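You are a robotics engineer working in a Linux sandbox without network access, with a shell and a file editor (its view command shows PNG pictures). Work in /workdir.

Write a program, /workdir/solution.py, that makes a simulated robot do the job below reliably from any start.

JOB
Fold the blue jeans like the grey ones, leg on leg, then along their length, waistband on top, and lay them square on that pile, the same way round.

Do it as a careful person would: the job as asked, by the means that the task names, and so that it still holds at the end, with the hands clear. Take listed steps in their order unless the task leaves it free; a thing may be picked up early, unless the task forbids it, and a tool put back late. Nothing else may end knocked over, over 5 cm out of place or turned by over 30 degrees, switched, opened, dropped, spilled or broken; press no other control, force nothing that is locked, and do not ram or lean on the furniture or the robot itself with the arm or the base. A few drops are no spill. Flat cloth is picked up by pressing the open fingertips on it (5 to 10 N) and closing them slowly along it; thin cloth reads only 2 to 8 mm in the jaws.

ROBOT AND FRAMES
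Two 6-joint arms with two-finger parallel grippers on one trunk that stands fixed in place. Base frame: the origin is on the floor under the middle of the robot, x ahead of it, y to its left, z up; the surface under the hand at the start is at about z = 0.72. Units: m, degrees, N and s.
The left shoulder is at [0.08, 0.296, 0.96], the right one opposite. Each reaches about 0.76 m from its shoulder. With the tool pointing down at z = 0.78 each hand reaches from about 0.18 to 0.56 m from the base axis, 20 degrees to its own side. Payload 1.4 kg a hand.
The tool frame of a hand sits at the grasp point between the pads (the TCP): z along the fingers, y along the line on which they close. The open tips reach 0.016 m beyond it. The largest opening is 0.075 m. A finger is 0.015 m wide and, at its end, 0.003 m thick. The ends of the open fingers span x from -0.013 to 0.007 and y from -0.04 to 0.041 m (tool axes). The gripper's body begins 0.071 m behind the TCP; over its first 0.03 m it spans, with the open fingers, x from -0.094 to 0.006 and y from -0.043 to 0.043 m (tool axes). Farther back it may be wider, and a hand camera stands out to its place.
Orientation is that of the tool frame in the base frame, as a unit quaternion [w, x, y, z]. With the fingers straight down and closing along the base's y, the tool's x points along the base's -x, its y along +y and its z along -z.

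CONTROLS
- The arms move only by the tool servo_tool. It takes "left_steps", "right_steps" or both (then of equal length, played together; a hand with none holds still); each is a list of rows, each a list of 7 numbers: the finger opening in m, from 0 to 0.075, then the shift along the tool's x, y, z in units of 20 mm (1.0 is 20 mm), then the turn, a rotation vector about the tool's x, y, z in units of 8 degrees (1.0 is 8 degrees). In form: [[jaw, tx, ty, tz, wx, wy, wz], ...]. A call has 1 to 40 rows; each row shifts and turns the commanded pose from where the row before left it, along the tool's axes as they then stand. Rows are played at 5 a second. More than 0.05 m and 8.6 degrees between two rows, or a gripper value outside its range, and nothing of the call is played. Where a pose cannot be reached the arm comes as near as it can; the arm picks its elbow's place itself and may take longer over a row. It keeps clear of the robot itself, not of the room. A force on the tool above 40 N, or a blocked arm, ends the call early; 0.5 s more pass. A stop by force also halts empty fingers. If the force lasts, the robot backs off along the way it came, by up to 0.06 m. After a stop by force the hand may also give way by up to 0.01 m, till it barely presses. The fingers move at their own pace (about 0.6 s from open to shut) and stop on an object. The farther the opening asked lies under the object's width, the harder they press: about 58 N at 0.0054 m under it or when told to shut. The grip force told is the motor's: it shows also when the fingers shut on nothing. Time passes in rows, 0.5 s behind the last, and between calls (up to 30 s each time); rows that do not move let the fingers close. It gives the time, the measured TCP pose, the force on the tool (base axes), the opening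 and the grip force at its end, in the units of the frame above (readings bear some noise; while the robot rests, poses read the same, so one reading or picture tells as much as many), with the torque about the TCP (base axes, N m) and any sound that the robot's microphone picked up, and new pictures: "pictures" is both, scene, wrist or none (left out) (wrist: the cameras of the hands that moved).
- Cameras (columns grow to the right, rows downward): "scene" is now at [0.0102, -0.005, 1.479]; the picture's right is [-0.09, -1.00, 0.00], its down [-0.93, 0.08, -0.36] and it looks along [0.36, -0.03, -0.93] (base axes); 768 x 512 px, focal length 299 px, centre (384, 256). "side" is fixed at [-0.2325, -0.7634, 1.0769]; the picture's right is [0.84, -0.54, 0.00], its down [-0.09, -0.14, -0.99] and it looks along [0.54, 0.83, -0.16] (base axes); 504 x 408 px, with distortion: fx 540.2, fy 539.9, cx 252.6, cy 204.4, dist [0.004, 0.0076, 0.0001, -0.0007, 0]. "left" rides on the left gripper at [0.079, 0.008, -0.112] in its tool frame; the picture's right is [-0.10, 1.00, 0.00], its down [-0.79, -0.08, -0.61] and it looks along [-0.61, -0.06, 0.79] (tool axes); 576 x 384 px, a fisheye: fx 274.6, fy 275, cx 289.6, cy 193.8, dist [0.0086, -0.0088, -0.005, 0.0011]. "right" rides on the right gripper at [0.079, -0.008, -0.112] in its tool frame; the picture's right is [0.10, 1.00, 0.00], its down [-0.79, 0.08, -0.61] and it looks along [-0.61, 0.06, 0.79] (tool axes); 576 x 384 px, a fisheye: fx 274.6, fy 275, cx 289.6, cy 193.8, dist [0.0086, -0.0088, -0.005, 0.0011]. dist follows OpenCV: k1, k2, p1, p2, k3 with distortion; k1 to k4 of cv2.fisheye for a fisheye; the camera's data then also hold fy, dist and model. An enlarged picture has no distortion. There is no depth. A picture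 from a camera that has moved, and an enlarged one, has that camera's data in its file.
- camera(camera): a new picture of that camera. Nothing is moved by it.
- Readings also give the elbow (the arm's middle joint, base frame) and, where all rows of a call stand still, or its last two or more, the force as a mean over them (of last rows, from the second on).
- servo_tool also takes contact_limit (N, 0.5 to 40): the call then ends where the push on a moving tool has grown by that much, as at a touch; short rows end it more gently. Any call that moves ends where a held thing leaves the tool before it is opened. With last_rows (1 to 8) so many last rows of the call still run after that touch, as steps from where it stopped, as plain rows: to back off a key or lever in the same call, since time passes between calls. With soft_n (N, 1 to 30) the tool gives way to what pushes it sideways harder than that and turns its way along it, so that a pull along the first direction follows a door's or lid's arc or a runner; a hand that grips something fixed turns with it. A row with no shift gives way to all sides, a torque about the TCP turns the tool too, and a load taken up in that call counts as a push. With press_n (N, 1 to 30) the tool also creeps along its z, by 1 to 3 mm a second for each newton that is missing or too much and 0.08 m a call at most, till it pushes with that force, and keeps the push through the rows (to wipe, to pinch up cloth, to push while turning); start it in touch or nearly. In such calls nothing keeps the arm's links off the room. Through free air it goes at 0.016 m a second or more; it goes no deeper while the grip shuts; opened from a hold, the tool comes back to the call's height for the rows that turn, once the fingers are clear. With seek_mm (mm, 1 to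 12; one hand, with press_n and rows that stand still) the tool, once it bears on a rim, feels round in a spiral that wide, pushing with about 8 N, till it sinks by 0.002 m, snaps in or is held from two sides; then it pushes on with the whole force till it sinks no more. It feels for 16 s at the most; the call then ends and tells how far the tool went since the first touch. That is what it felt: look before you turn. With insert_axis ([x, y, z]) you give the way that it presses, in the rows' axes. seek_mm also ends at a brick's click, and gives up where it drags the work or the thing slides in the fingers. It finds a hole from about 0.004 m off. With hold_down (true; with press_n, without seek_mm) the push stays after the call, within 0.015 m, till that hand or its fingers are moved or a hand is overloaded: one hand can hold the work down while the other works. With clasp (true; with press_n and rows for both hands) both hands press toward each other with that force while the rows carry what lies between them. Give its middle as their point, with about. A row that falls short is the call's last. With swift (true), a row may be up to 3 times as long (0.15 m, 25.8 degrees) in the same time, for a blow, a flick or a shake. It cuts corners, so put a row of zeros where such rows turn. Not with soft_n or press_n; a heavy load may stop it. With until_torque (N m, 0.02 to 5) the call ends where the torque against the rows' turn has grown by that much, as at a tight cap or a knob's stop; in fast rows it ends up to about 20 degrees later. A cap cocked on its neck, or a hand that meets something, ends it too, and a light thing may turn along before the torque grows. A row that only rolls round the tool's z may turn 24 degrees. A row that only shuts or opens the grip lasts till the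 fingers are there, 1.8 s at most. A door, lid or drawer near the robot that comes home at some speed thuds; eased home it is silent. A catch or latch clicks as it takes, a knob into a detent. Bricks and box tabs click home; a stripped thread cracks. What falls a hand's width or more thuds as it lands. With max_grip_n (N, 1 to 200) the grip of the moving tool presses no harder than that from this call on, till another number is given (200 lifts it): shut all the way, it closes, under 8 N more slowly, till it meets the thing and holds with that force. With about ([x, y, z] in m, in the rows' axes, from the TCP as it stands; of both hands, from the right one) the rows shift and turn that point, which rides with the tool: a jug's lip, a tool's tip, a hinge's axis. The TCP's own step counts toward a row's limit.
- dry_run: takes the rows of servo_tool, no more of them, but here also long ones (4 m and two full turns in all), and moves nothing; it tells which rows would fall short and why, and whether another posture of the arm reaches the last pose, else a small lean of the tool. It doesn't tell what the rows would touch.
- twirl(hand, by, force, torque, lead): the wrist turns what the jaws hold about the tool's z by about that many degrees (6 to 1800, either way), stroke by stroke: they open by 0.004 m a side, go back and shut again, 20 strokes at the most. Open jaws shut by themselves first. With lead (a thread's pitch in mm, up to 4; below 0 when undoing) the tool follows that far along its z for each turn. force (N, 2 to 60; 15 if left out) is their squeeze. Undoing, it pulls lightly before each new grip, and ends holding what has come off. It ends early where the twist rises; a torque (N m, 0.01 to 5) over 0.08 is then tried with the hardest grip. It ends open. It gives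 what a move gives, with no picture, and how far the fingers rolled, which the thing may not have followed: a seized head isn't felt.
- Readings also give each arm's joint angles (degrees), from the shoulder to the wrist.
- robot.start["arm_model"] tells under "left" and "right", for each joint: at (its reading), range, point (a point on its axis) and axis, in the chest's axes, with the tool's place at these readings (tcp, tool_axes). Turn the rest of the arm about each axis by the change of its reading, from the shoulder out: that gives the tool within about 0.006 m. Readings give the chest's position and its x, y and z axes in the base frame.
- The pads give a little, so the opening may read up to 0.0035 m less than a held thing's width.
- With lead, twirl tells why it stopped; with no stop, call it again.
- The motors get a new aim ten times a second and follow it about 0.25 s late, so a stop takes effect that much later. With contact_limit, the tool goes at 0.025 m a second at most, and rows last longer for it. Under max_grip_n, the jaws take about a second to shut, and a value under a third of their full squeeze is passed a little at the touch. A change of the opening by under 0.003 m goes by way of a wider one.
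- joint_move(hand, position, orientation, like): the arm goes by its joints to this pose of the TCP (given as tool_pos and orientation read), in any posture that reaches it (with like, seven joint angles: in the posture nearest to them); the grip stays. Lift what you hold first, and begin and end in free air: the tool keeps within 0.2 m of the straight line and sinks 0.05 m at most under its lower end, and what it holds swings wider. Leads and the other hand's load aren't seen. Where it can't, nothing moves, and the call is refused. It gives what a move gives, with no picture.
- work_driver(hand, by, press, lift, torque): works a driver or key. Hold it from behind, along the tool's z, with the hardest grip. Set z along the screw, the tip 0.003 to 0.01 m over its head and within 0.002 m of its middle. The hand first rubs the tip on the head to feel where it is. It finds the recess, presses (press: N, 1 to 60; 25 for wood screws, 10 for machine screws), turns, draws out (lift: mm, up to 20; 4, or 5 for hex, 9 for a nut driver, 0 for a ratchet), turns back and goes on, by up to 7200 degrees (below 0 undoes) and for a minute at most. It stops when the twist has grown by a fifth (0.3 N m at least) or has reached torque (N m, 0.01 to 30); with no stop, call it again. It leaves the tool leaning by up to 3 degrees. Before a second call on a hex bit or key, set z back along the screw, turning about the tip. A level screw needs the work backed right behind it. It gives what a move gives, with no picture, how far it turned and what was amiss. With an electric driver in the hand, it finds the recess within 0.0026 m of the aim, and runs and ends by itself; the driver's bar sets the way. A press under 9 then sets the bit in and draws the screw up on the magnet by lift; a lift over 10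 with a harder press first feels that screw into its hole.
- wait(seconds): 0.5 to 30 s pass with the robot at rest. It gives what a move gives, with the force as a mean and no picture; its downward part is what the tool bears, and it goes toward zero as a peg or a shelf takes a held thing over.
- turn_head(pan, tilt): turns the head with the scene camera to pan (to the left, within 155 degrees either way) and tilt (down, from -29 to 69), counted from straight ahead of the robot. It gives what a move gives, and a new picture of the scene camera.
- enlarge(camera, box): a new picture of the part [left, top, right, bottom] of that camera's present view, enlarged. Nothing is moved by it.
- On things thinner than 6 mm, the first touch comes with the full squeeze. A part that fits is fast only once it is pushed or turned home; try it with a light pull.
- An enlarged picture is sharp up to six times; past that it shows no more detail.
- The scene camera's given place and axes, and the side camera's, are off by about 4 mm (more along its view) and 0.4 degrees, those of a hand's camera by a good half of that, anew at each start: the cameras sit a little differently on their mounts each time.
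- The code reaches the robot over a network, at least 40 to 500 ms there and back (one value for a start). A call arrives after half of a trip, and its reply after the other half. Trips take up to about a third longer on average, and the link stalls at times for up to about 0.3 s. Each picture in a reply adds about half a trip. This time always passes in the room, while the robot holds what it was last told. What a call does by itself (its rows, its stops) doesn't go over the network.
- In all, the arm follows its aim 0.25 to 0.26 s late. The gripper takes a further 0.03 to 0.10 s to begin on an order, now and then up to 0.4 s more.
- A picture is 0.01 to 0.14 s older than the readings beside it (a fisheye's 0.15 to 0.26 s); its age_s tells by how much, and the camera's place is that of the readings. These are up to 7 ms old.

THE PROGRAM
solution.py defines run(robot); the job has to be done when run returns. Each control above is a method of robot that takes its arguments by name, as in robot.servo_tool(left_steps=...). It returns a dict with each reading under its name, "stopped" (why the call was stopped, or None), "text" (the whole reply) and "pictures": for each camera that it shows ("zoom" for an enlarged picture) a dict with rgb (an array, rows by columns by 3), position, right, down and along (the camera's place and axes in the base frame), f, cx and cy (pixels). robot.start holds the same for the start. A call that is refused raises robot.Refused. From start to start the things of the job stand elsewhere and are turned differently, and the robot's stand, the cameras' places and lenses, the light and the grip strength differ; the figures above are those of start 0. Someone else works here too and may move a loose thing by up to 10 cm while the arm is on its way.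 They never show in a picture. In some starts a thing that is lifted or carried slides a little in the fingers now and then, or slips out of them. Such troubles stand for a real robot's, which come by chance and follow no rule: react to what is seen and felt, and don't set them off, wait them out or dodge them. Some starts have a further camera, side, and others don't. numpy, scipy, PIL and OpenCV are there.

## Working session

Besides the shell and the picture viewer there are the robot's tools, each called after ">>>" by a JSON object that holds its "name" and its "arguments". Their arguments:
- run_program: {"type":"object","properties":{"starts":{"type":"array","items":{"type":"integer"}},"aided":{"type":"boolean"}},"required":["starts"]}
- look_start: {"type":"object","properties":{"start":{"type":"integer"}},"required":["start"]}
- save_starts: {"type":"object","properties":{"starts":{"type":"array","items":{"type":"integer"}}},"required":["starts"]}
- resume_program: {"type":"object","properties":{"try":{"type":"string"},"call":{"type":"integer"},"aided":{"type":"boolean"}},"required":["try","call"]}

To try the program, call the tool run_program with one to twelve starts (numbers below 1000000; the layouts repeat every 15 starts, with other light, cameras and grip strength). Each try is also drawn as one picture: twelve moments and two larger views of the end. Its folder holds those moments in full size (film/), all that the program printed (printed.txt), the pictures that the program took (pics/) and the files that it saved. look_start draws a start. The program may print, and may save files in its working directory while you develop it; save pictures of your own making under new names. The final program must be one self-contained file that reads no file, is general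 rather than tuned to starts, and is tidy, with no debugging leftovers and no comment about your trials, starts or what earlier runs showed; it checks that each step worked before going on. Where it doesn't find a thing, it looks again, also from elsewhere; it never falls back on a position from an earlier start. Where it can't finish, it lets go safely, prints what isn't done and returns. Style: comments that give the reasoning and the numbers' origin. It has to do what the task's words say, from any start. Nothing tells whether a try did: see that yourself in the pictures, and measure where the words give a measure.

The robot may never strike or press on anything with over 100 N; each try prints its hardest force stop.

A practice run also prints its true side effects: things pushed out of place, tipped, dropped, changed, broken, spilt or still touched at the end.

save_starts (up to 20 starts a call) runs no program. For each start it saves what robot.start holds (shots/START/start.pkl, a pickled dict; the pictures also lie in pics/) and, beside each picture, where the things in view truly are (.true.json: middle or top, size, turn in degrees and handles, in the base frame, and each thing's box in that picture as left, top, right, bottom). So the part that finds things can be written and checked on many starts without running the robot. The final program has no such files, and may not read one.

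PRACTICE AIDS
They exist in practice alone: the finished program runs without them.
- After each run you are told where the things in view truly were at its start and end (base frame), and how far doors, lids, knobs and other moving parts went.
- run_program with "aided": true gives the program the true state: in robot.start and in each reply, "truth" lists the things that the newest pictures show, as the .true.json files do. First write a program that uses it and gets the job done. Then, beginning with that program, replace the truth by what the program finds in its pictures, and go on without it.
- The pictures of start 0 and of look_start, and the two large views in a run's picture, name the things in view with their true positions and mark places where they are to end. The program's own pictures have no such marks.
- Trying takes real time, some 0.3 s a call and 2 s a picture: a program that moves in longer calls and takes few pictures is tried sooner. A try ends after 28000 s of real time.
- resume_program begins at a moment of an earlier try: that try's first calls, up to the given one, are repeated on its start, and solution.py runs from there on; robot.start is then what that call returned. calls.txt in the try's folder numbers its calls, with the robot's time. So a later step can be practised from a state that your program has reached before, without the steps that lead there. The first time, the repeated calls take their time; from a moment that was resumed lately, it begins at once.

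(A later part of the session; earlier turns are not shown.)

View /workdir/pics/m1.png

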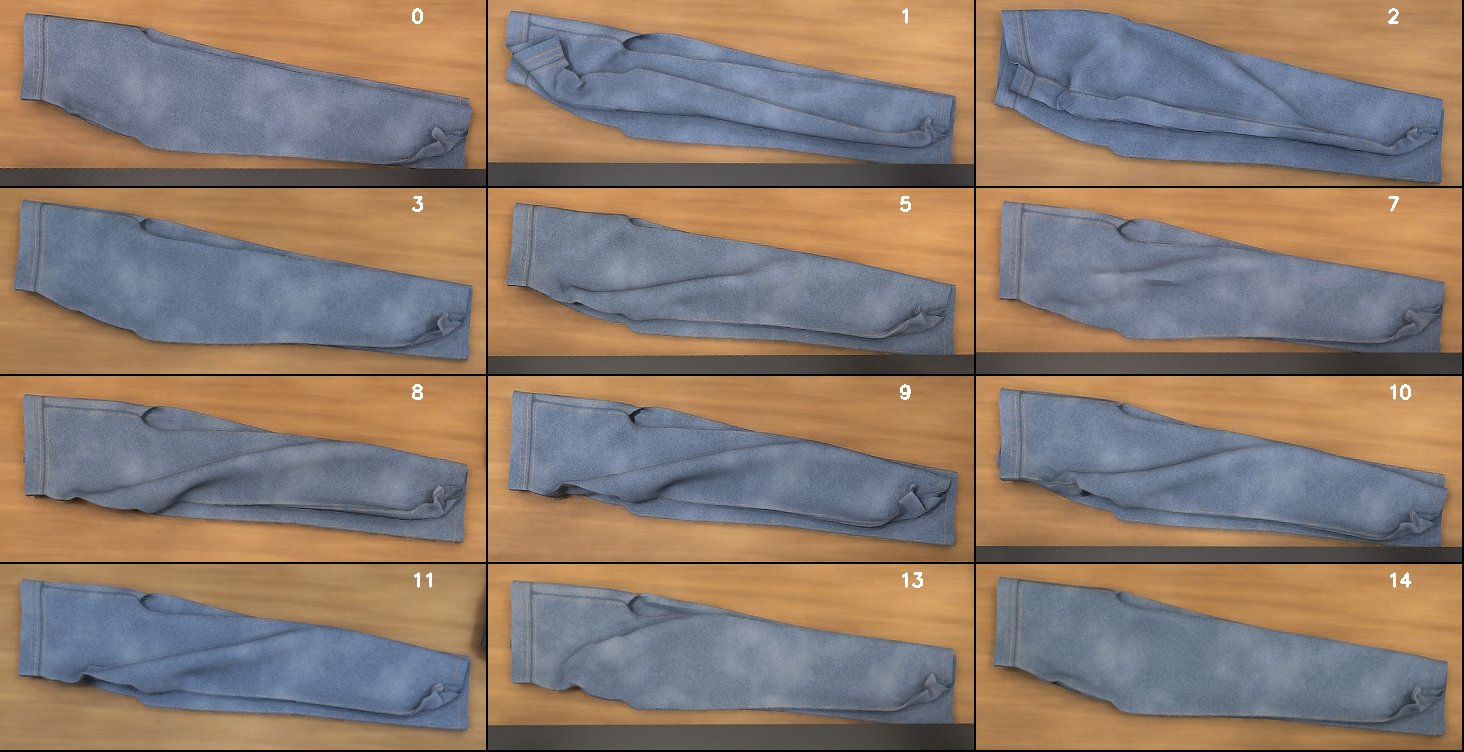

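View /workdir/pics/m2.png

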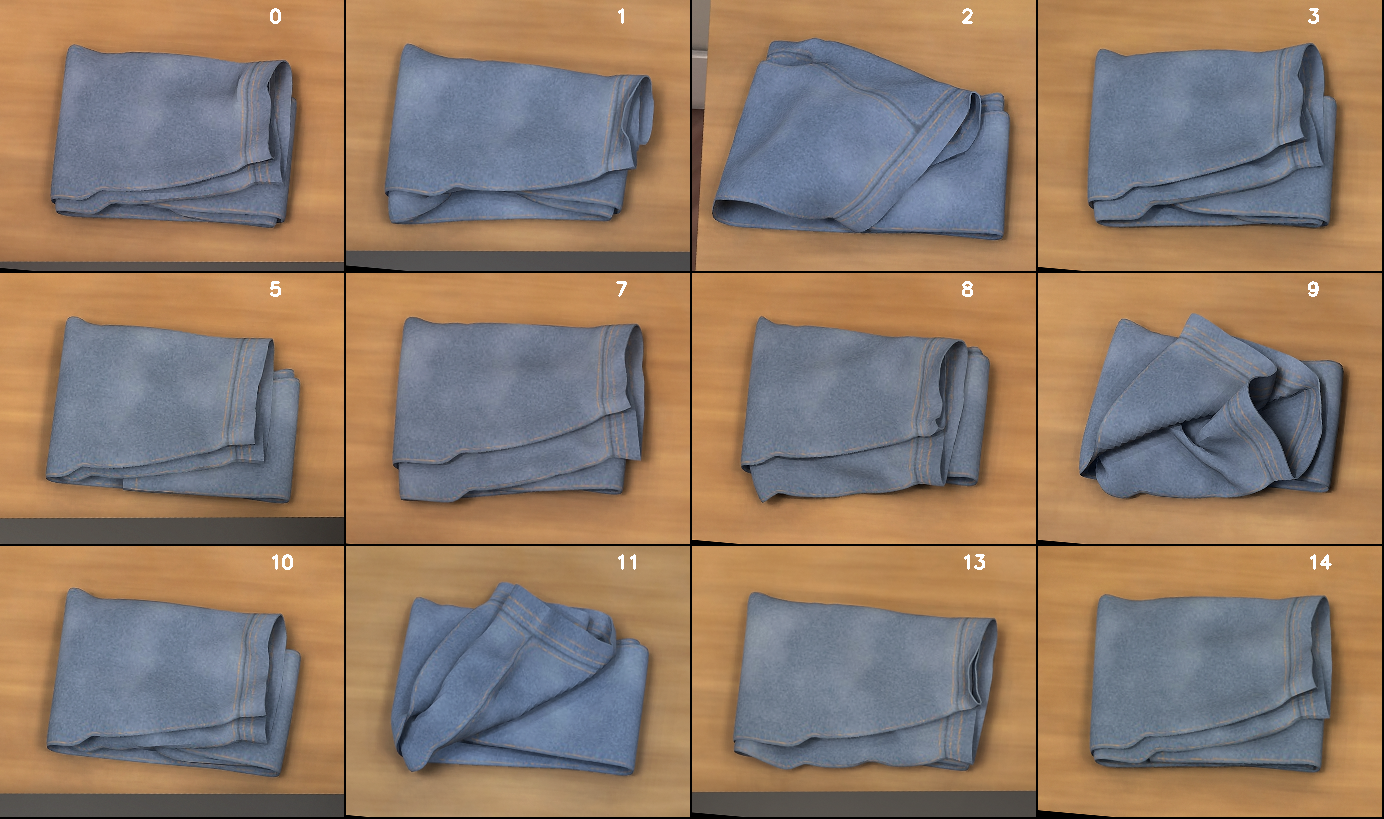

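View /workdir/pics/m.png

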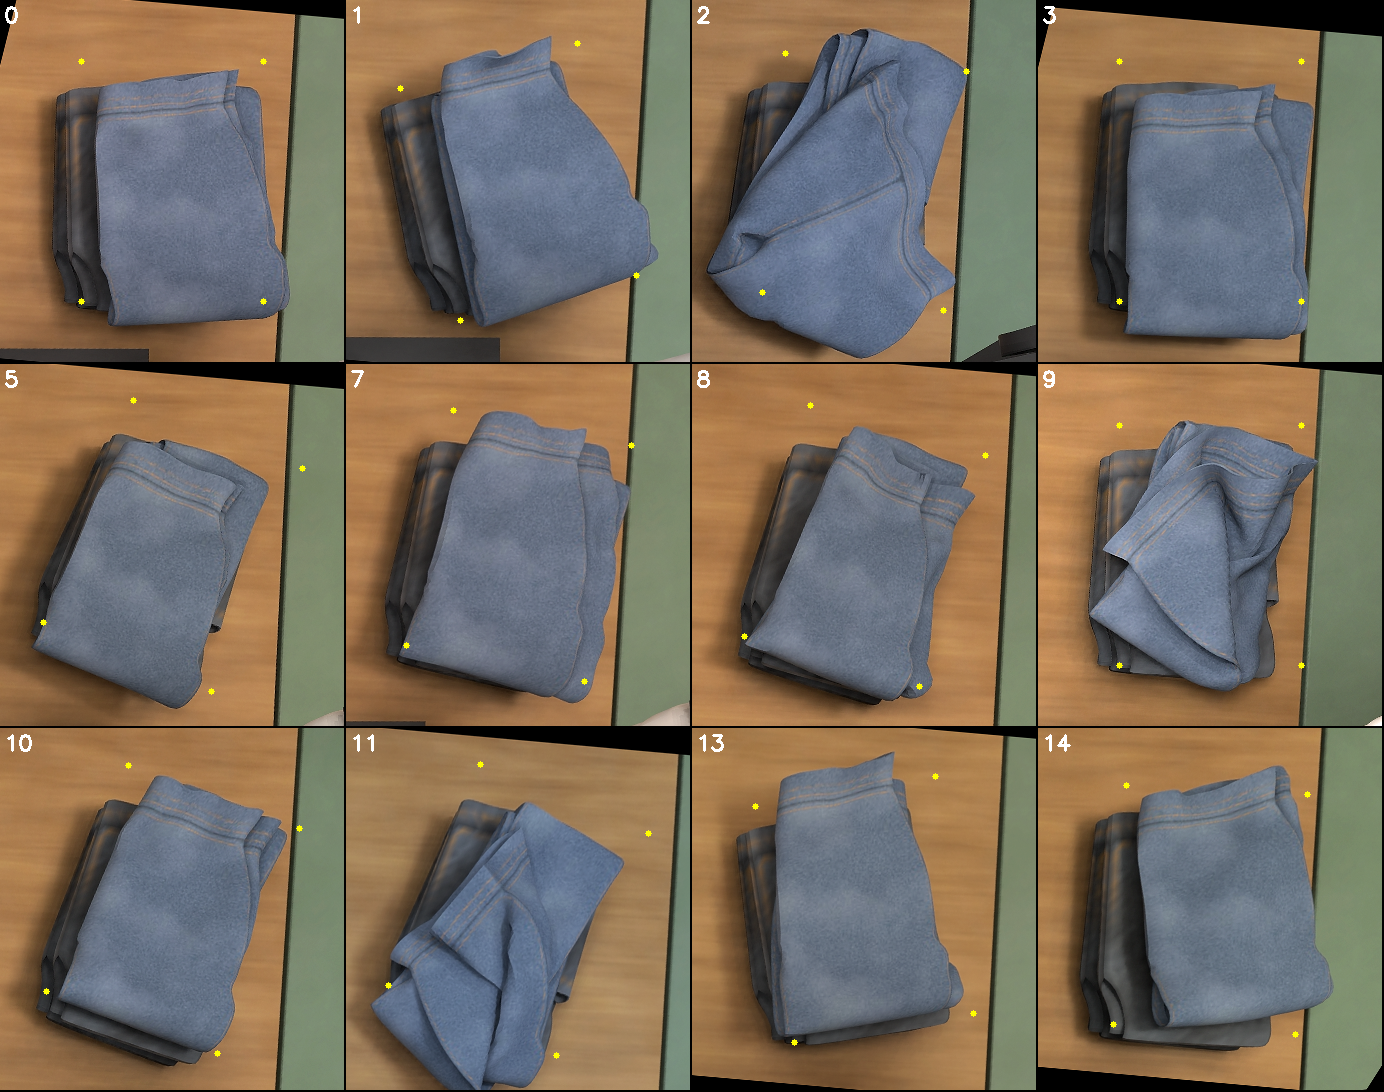

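```bash
cd /workdir/dev; ls -la; wc -l base.py rig.py see.py job.py exp21.py; cat base.py
```

```text
total 364
drwxr-xr-x 2 agent agent  4096 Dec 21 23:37 .
drwxr-xr-x 8 agent agent  4096 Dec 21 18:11 ..
-rw-r--r-- 1 agent agent  4686 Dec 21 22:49 base.py
-rw-r--r-- 1 agent agent  1063 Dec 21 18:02 colors.py
-rw-r--r-- 1 agent agent  3308 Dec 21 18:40 e.py
-rw-r--r-- 1 agent agent  2209 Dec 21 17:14 exp1.py
-rw-r--r-- 1 agent agent  1347 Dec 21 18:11 exp10.py
-rw-r--r-- 1 agent agent   716 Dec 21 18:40 exp11.py
-rw-r--r-- 1 agent agent   763 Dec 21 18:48 exp12.py
-rw-r--r-- 1 agent agent  2522 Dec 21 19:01 exp13.py
-rw-r--r-- 1 agent agent   699 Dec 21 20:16 exp14.py
-rw-r--r-- 1 agent agent  1580 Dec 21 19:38 exp15.py
-rw-r--r-- 1 agent agent  1292 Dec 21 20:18 exp16.py
-rw-r--r-- 1 agent agent  1087 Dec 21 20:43 exp17.py
-rw-r--r-- 1 agent agent  1670 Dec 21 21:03 exp18.py
-rw-r--r-- 1 agent agent  1054 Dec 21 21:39 exp19.py
-rw-r--r-- 1 agent agent  1766 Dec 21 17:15 exp2.py
-rw-r--r-- 1 agent agent   887 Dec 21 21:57 exp20.py
-rw-r--r-- 1 agent agent  1722 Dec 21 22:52 exp21.py
-rw-r--r-- 1 agent agent  1367 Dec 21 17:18 exp3.py
-rw-r--r-- 1 agent agent  1052 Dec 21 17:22 exp4.py
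-rw-r--r-- 1 agent agent  1516 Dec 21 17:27 exp5.py
-rw-r--r-- 1 agent agent  1457 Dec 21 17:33 exp6.py
-rw-r--r-- 1 agent agent  1636 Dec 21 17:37 exp7.py
-rw-r--r-- 1 agent agent  2791 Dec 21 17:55 exp8.py
-rw-r--r-- 1 agent agent   276 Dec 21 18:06 exp9.py
-rw-r--r-- 1 agent agent  2585 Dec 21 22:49 fake.py
-rw-r--r-- 1 agent agent  1393 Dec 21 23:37 fin.py
-rw-r--r-- 1 agent agent  1570 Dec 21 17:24 fitarm.py
-rw-r--r-- 1 agent agent  1373 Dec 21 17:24 fitarm2.py
-rw-r--r-- 1 agent agent  1156 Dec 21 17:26 fitarm3.py
-rw-r--r-- 1 agent agent  1356 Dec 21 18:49 grid.py
-rw-r--r-- 1 agent agent  2721 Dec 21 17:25 handcal.py
-rw-r--r-- 1 agent agent 18882 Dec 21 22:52 job.py
-rw-r--r-- 1 agent agent 13132 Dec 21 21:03 job_023.py
-rw-r--r-- 1 agent agent 13893 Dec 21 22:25 job_026.py
-rw-r--r-- 1 agent agent 10360 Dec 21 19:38 job_old.py
-rw-r--r-- 1 agent agent  1356 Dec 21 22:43 kin.py
-rw-r--r-- 1 agent agent   714 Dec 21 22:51 kin2.py
-rw-r--r-- 1 agent agent   481 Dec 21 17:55 last.py
-rw-r--r-- 1 agent agent 25714 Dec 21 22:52 log.txt
-rwxr-xr-x 1 agent agent   120 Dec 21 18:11 mk.sh
-rw-r--r-- 1 agent agent   531 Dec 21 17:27 mont.py
-rw-r--r-- 1 agent agent   711 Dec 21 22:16 ov.py
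-rw-r--r-- 1 agent agent   980 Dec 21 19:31 pinchstat.py
-rw-r--r-- 1 agent agent   752 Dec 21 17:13 reach.py
-rw-r--r-- 1 agent agent  2592 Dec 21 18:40 resume.py
-rw-r--r-- 1 agent agent  7283 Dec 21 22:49 rig.py
-rw-r--r-- 1 agent agent  3977 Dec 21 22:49 see.py
-rw-r--r-- 1 agent agent  1326 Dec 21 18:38 seq.py
-rwxr-xr-x 1 agent agent   221 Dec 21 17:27 show.sh
-rw-r--r-- 1 agent agent   456 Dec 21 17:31 td.py
-rw-r--r-- 1 agent agent 48016 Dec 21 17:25 template.npy
-rw-r--r-- 1 agent agent  1533 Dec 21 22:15 tflap.py
-rw-r--r-- 1 agent agent   455 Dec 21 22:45 tl.py
-rw-r--r-- 1 agent agent  1603 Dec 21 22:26 tpile.py
-rw-r--r-- 1 agent agent  1148 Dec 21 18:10 tsee.py
-rw-r--r-- 1 agent agent  1307 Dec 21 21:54 two.py
-rw-r--r-- 1 agent agent  1099 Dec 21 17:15 util.py
-rw-r--r-- 1 agent agent   860 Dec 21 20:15 wr.py
  105 base.py
  121 rig.py
   81 see.py
  300 job.py
   24 exp21.py
  631 total
import time
import numpy as np
import cv2
from scipy.spatial.transform import Rotation as Rot, Slerp
from scipy.optimize import least_squares

HANDS = ("left", "right")
DOWN = np.diag([-1.0, 1.0, -1.0])

def rot_of(q):
    return Rot.from_quat([q[1], q[2], q[3], q[0]]).as_matrix()

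def rz(deg):
    return Rot.from_euler("z", deg, degrees=True).as_matrix()

def tool_axes(yaw=0.0, lean=0.0, toward=0.0):
    """down, turned by yaw about the vertical, then tips leaned by `lean` toward heading `toward`."""
    a = np.radians(toward)
    axis = np.array([np.sin(a), -np.cos(a), 0.0])
    return Rot.from_rotvec(axis * np.radians(lean)).as_matrix() @ rz(yaw) @ DOWN

def bearing(v): return np.degrees(np.arctan2(v[1], v[0]))

def split(R, near):
    """yaw (the one within half a turn of near) and lean (a rotation vector) of the tool"""
    axis = np.cross([0, 0, -1.0], R[:, 2]); size = np.linalg.norm(axis)
    lean = axis * np.arctan2(size, -R[2, 2]) / max(size, 1e-9)
    yaw = bearing((Rot.from_rotvec(-lean).as_matrix() @ R @ DOWN)[:, 0])
    return near + (yaw - near + 180) % 360 - 180, lean

class Arm:
    def __init__(self, start, hand):
        m = start["arm_model"][hand]
        self.use = [0, 1, 3, 4, 5, 6]
        c = np.array(start["chest position"]); A = np.array(start["chest axes"]).T
        self.at = np.array(m["at"])[self.use]
        self.range = np.array(m["range"])[self.use]
        self.point = np.array(m["point"])[self.use] @ A.T + c
        self.axis = np.array(m["axis"])[self.use] @ A.T
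        self.axis /= np.linalg.norm(self.axis, axis=1)[:, None]
        self.tcp = A @ np.array(m["tcp"]) + c
        self.axes = Rot.from_matrix(A @ np.array(m["tool_axes"]).T).as_matrix()
    def fk(self, q, full=False):
        Rs = Rot.from_rotvec(self.axis * np.radians(q - self.at)[:, None]).as_matrix()
        R = np.eye(3); t = np.zeros(3); pts = []; axs = []
        for Ri, p, a in zip(Rs, self.point, self.axis):
            pts.append(R @ p + t); axs.append(R @ a)
            t = t + R @ (p - Ri @ p); R = R @ Ri
        if full:
            return R @ self.tcp + t, R @ self.axes, np.array(pts), np.array(axs)
        return R @ self.tcp + t, R @ self.axes
    def azimuth(self, p):
        return bearing(p - self.point[0])
    def ik(self, p, R, q0=None, elbow=42.0):
        lo, hi = self.range[:, 0] + 4, self.range[:, 1] - 4
        lo[2] = elbow
        if q0 is None:
            az = self.azimuth(p)
            q0 = [az * self.axis[0, 2], 30, 90, 50, 90, (split(R, az)[0] - az) * -self.axis[0, 2]]
            lo[5], hi[5] = -270, 270
        q = np.array(q0, float)
        q = np.clip(q, lo, hi); w = 0.03
        for _ in range(60):
            pp, RR, pts, axs = self.fk(q, True)
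            e = np.r_[p - pp - TIP * RR[:, 2], w * Rot.from_matrix(R @ RR.T).as_rotvec()]
            J = np.r_[np.cross(axs, pp + TIP * RR[:, 2] - pts).T, w * axs.T]
            free = np.ones(6, bool)
            for _ in range(4):
                Jf = J * free
                dq = np.degrees(np.linalg.solve(Jf.T @ Jf + 1e-5 * np.eye(6), Jf.T @ e))
                stuck = ((q <= lo) & (dq < 0)) | ((q >= hi) & (dq > 0))
                if not stuck.any(): break
                free &= ~stuck
            q = np.clip(q + dq * min(1, 15 / (np.abs(dq).max() + 1e-9)), lo, hi)
            if np.abs(dq).max() < 0.01: break
        return q, np.linalg.norm(e[:3]), np.degrees(np.linalg.norm(e[3:]) / w)

def project(pic, pts):
    d = np.asarray(pts, float) - pic["position"]
    x, y, z = d @ np.asarray(pic["right"]), d @ np.asarray(pic["down"]), d @ np.asarray(pic["along"])
    fx, fy = pic["f"], pic.get("fy", pic["f"])
    if pic.get("model") == "fisheye":
        r = np.hypot(x, y) + 1e-12
        th = np.arctan2(r, z); k = pic["dist"]
        s = th * (1 + k[0] * th**2 + k[1] * th**4 + k[2] * th**6 + k[3] * th**8) / r
    else:
        s = 1 / np.maximum(z, 1e-6)
    return np.stack([pic["cx"] + fx * x * s, pic["cy"] + fy * y * s], -1)

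def blueness(rgb):
    f = cv2.GaussianBlur(rgb.astype(np.float32), (0, 0), 0.7) + 3
    return np.log(f[..., 2] / f[..., 0])

def sample(pic, img, pts):
    uv = project(pic, pts).astype(np.float32) - 0.5
    return cv2.remap(img, uv[..., 0], uv[..., 1], cv2.INTER_LINEAR, borderValue=float("nan"))

def edge_ahead(pic, tip, out, half=0.01, span=0.06):
    u = np.arange(-span, span, 0.0005); v = np.linspace(-half, half, 9)
    side = np.cross([0, 0, 1.0], out)
    b = sample(pic, blueness(pic["rgb"]), tip + u[:, None, None] * out + v[None, :, None] * side)
    b = np.nanmedian(b, 1)
    wood = b < -0.3
    cost = np.cumsum(wood) + (np.sum(~wood) - np.cumsum(~wood))
    return u[np.argmin(cost)]
```

```bash
cd /workdir/dev; cat rig.py; cat see.py
```

```text
np.set_printoptions(precision=4, suppress=True, linewidth=200)
TABLE = 0.72
TIP = 0.016
LAG = np.array([0.35, 1.35, 1.0, 1.2, 0.6, 1.0])
STIFF = np.array([80.0, 80, 80, 20, 10, 10])
SIDE = {'left': 1, 'right': -1}
def log(*a):
    open('log.txt','a').write(' '.join(str(np.round(x,4)) if isinstance(x,(float,list,np.ndarray)) and np.asarray(x).dtype.kind=='f' else str(x) for x in a)+'\n')
def P(*a): return np.array(a, float)
def angle_between(A, B):
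    return np.degrees(Rot.from_matrix(A.T @ B).magnitude())
def blend(a, b, t):
    return (a[0] + (b[0] - a[0]) * t, Rot.from_rotvec(Rot.from_matrix(b[1] @ a[1].T).as_rotvec() * t).as_matrix() @ a[1])

class Hand:
    def __init__(self, start, name):
        self.name = name
        self.arm = Arm(start, name)
        self.sent = (np.array(start[name + "_tool_pos"]), rot_of(start[name + "_orientation"]))
        self.q = np.array(start[name + "_joint angles"])[self.arm.use]
        self.aim = (self.sent[0] + TIP * self.sent[1][:, 2], self.sent[1])
        self.slack = np.zeros(6)
        self.push = np.zeros(3)
        w = start[name + "_gripper_width"]
        self.jaw = 0.0 if start[name + "_grip_force"] > 10 else min(w, 0.075)
    def command(self, pose):
        q, miss, bent = self.arm.ik(pose[0], pose[1], self.q)
        if miss > 0.005 and miss > getattr(self,'worst',0)+0.005: self.worst=miss; log('   !! ik miss', self.name, pose[0], round(miss, 4), q.round(0))
        self.slack = np.clip(self.slack + np.clip((q - self.q) / 0.3, -1, 1), -1, 1)
        self.q, self.aim = q, pose
        p, R, pts, axs = self.arm.fk(q, True)
        load = np.degrees(np.cross(axs, pose[0] - pts) @ self.push / STIFF)
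        qc = np.clip(q + LAG * self.slack + load, self.arm.range[:, 0] + 1, self.arm.range[:, 1] - 1)
        return self.arm.fk(qc)
    def row(self, pose):
        (p0, R0), self.sent = self.sent, pose
        return [float(self.jaw), *(R0.T @ (pose[0] - p0) / 0.02).tolist(), *(np.degrees(Rot.from_matrix(R0.T @ pose[1]).as_rotvec()) / 8).tolist()]

class Rig:
    def __init__(self, robot):
        self.robot = robot
        self.last = robot.start
        self.parked = set()
        self.hand = {h: Hand(robot.start, h) for h in HANDS}
    def tip(self, h):
        R = rot_of(self.last[h + "_orientation"])
        return np.array(self.last[h + "_tool_pos"]) + TIP * R[:, 2], R
    def report(self, tag, hands=HANDS):
        r = self.last
        for h in hands:
            p, R = self.tip(h); a = self.hand[h].aim
            log('%-6s t=%.1f %s'%(tag,r['time'],h[0].upper()), p.round(3), 'err', ((p - a[0])*1000).round(0), np.degrees(Rot.from_matrix(R @ a[1].T).as_rotvec()).round(0), 'F', r[h + '_force'], 'w', r[h + '_gripper_width'], r['stopped'] or '')
    def play(self, paths, jaws=None, pushes=None, tag='', **opts):
        rows = {h: [] for h in paths}
        for k in range(len(next(iter(paths.values())))):
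            goal = {}
            for h in paths:
                hand = self.hand[h]
                if jaws and h in jaws: hand.jaw = jaws[h][k]
                if pushes and h in pushes: hand.push = pushes[h][k]
                goal[h] = (hand.sent, hand.command(paths[h][k]))
            n = int(np.ceil(max(max(np.linalg.norm(a[0] - b[0]) / 0.048, angle_between(a[1], b[1]) / 8.3, 1) for a, b in goal.values())))
            for h, (a, b) in goal.items():
                rows[h] += [self.hand[h].row(blend(a, b, (i + 1) / n)) for i in range(n)]
        n = len(next(iter(rows.values())))
        for i in range(0, n, 40):
            self.last = self.robot.servo_tool(**{h + "_steps": r[i:i + 40] for h, r in rows.items()}, **opts)
            extra=[l for l in self.last['text'].split('\n') if l and not l.startswith(('left_','right_','time','chest','head','left joints','right joints','stops so far'))]
            if extra: log('   TEXT', str(extra)[:230])
            if self.last["stopped"] or "out of reach" in self.last["text"]:
                for h in paths:
                    hand = self.hand[h]
                    if not self.last["stopped"] and h + " hand out of reach" not in self.last["text"]: continue
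                    hand.aim = self.tip(h)
                    hand.sent = (np.array(self.last[h + "_tool_pos"]), hand.aim[1])
                    hand.q = np.array(self.last[h + "_joint angles"])[hand.arm.use]
                    hand.slack = np.zeros(6); hand.push = np.zeros(3)
                break
        if tag: self.report(tag, paths)
        return self.last
    def go(self, step=0.035, turn=6.5, jaw=None, tag='go', rest=0, opts={}, **ways):
        ways = {h: [self.hand[h].aim] + (w if isinstance(w, list) else [w]) for h, w in ways.items()}
        m = len(next(iter(ways.values())))
        paths = {h: [] for h in ways}
        ways = {h: [(p, *split(R, self.hand[h].arm.azimuth(p))) for p, R in w] for h, w in ways.items()}
        for k in range(1, m):
            change = {h: [b - a for a, b in zip(w[k - 1], w[k])] for h, w in ways.items()}
            n = max(max(np.linalg.norm(shift) / step, np.hypot(yaw, np.degrees(np.linalg.norm(lean))) / turn) for shift, yaw, lean in change.values())
            n = max(1, int(np.ceil(n - 1e-6)))
            for h, w in ways.items():
                for i in range(1, n + 1):
                    p, yaw, lean = (a + d * i / n for a, d in zip(w[k - 1], change[h]))
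                    paths[h].append((p, Rot.from_rotvec(lean).as_matrix() @ tool_axes(yaw)))
        for h in ways:
            paths[h] += paths[h][-1:] * rest
            self.hand[h].push = np.zeros(3)
            if jaw is not None: self.hand[h].jaw = jaw
        return self.play(paths, tag=tag, **opts)
    def still(self, hands, jaws, force=None, tag='still', **opts):
        pushes = None if force is None else {h: [P(0, 0, -f) for f in np.broadcast_to(force, len(jaws))] for h in hands}
        return self.play({h: [self.hand[h].aim] * len(jaws) for h in hands}, {h: jaws for h in hands}, pushes, tag=tag, **opts)
    def close(self, hands, speed=0.004, to=0.0, tag='close', **opts):
        j0 = max(self.hand[h].jaw for h in hands)
        n = int(np.ceil(abs(j0 - to) / speed))
        jaws = {h: list(np.linspace(self.hand[h].jaw, to, n + 1)[1:]) + [to] * 2 for h in hands}
        paths = {h: [(self.hand[h].aim[0] + P(0, 0, -0.0003 * (k % 2 == 0)), self.hand[h].aim[1]) for k in range(n + 2)] for h in hands}
        return self.play(paths, jaws, tag=tag, **opts)
    def zoom(self, x0, x1, y0, y1, z=0.74):
        pic = self.scene
        uv = project(pic, [[x, y, z] for x in (x0, x1) for y in (y0, y1)])
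        b = [int(v) for v in (*np.maximum(uv.min(0),0), *np.minimum(uv.max(0),[767,511]))]
        return self.robot.enlarge(camera='scene', box=b)['pictures']['zoom']
    def park(self, hands=HANDS):
        hands = [h for h in hands if h not in self.parked]
        if hands: self.go(tag='', **{h: [(P(0.33,0.45*SIDE[h],0.95), tool_axes(30*SIDE[h])), (P(0.10, 0.58 * SIDE[h], 0.97), tool_axes(75 * SIDE[h]))] for h in hands})
        self.parked |= set(hands)
    def unpark(self, hands=HANDS):
        hands = [h for h in hands if h in self.parked]
        if hands: self.go(tag='', **{h: (P(0.33,0.45*SIDE[h],0.95), tool_axes(30*SIDE[h])) for h in hands})
        self.parked -= set(hands)

RES = 0.002
GX, GY = np.meshgrid(np.arange(0.10, 0.90, RES), np.arange(-1.0, 0.8, RES), indexing="ij")
def disc(r): return cv2.getStructuringElement(cv2.MORPH_ELLIPSE, (2 * int(round(r / RES)) + 1,) * 2)
def opened(m, r): return cv2.morphologyEx(m.astype(np.uint8), cv2.MORPH_OPEN, disc(r)) > 0
def grown(m, r): return cv2.dilate(m.astype(np.uint8), disc(r)) > 0
def largest(m):
    n, lab, st, _ = cv2.connectedComponentsWithStats(m.astype(np.uint8), connectivity=4)
    return lab == 1 + np.argmax(st[1:, 4]) if n > 1 else np.zeros_like(m)
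def heading(deg): return P(np.cos(np.radians(deg)), np.sin(np.radians(deg)), 0)
def up(z): return P(0, 0, z)

class View:
    def __init__(self, pic, z=TABLE + 0.008):
        self.pic, self.z = pic, z
        pts = np.stack([GX, GY, np.full_like(GX, z)], -1)
        self.b = sample(pic, blueness(pic["rgb"]), pts)
        self.wood = np.median(self.b[self.b < -0.45])
        core = largest(opened(self.b > self.wood + 0.87, 0.006))
        self.level = np.median(self.b[core])
        self.blue = largest(opened(grown(core, 0.008) & (self.b > (self.wood + self.level) / 2), 0.002))

class Shape:
    def __init__(self, mask, head):
        self.head = head
        self.S, self.T = heading(head), heading(head + 90)
        p = np.stack([GX[mask], GY[mask], 0 * GX[mask]], -1)
        self.s, self.t = p @ self.S, p @ self.T
        self.s0, self.s1 = np.percentile(self.s, [0.15, 99.85])
        self.length = self.s1 - self.s0
        self.area = len(p) * RES ** 2
    def at(self, s, t, z=0.0): return s * self.S + t * self.T + up(TABLE + z)
    def across(self, s, w=0.005):
        away = np.abs(self.s - s); t = self.t[away < away.min() + w]
        return np.percentile(t, [0.5, 99.5])
    def along(self, t, w=0.008):
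        away = np.abs(self.t - t); s = self.s[away < away.min() + w]
        return np.percentile(s, [0.2, 99.8])

def flat_shape(mask):
    p = np.stack([GX[mask], GY[mask]], -1)
    w, v = np.linalg.eigh(np.cov(p.T)); a = v[:, 1] * -np.sign(v[1, 1])
    sh = Shape(mask, np.degrees(np.arctan2(a[1], a[0])))
    for _ in range(2):
        ss = sh.s0 + sh.length * np.linspace(0.04, 0.96, 20)
        k = np.polyfit(ss, [sh.across(s).mean() for s in ss], 1)
        sh = Shape(mask, sh.head + np.degrees(k[0]))
    sh.mid = np.median([sh.across(s).mean() for s in sh.s0 + sh.length * np.linspace(0.04, 0.96, 20)])
    return sh

def strip_shape(mask, head, lo=0.33, hi=0.95):
    sh = Shape(mask, head)
    for _ in range(2):
        ss = sh.s0 + sh.length * np.linspace(lo, hi, 16)
        k = np.polyfit(ss, [sh.across(s)[0] for s in ss], 1)
        sh = Shape(mask, sh.head + np.degrees(k[0]))
    return sh

def find_pile(pic, blue, wood, height=0.054):
    top = TABLE + height
    pts = np.stack([GX, GY, np.full_like(GX, top)], -1)
    f = cv2.GaussianBlur(pic["rgb"].astype(np.float32), (0, 0), 0.7) + 3
    b = sample(pic, np.log(f[..., 2] / f[..., 0]), pts)
    green = sample(pic, np.log(f[..., 1] ** 2 / f[..., 0] / f[..., 2]), pts)
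    isw = b < wood + 0.3
    grey = (b > wood + 0.4) & (green < np.median(green[isw]) + 0.12)
    cam = np.asarray(pic["position"]); k = (top - cam[2]) / (TABLE - cam[2])
    n, lab, st, _ = cv2.connectedComponentsWithStats(opened(grey, 0.008).astype(np.uint8), connectivity=4)
    best = None
    for i in range(1, n):
        m = lab == i
        if not 0.025 < st[i, 4] * RES ** 2 < 0.09 or np.median(b[m]) > wood + 0.87: continue
        ring = grown(m, 0.014) & ~grown(m, 0.004)
        score = isw[ring].mean()
        if score > 0.5 and (best is None or score > best[0]): best = score, m
    if best is None: return None
    m = best[1]
    # top face: the points whose foot also falls within the silhouette
    u = ((cam[0] + (GX - cam[0]) * k - GX[0, 0]) / RES).astype(np.float32); v = ((cam[1] + (GY - cam[1]) * k - GY[0, 0]) / RES).astype(np.float32)
    face = m & (cv2.remap(m.astype(np.uint8), v, u, cv2.INTER_NEAREST) > 0)
    return m, face, b
```

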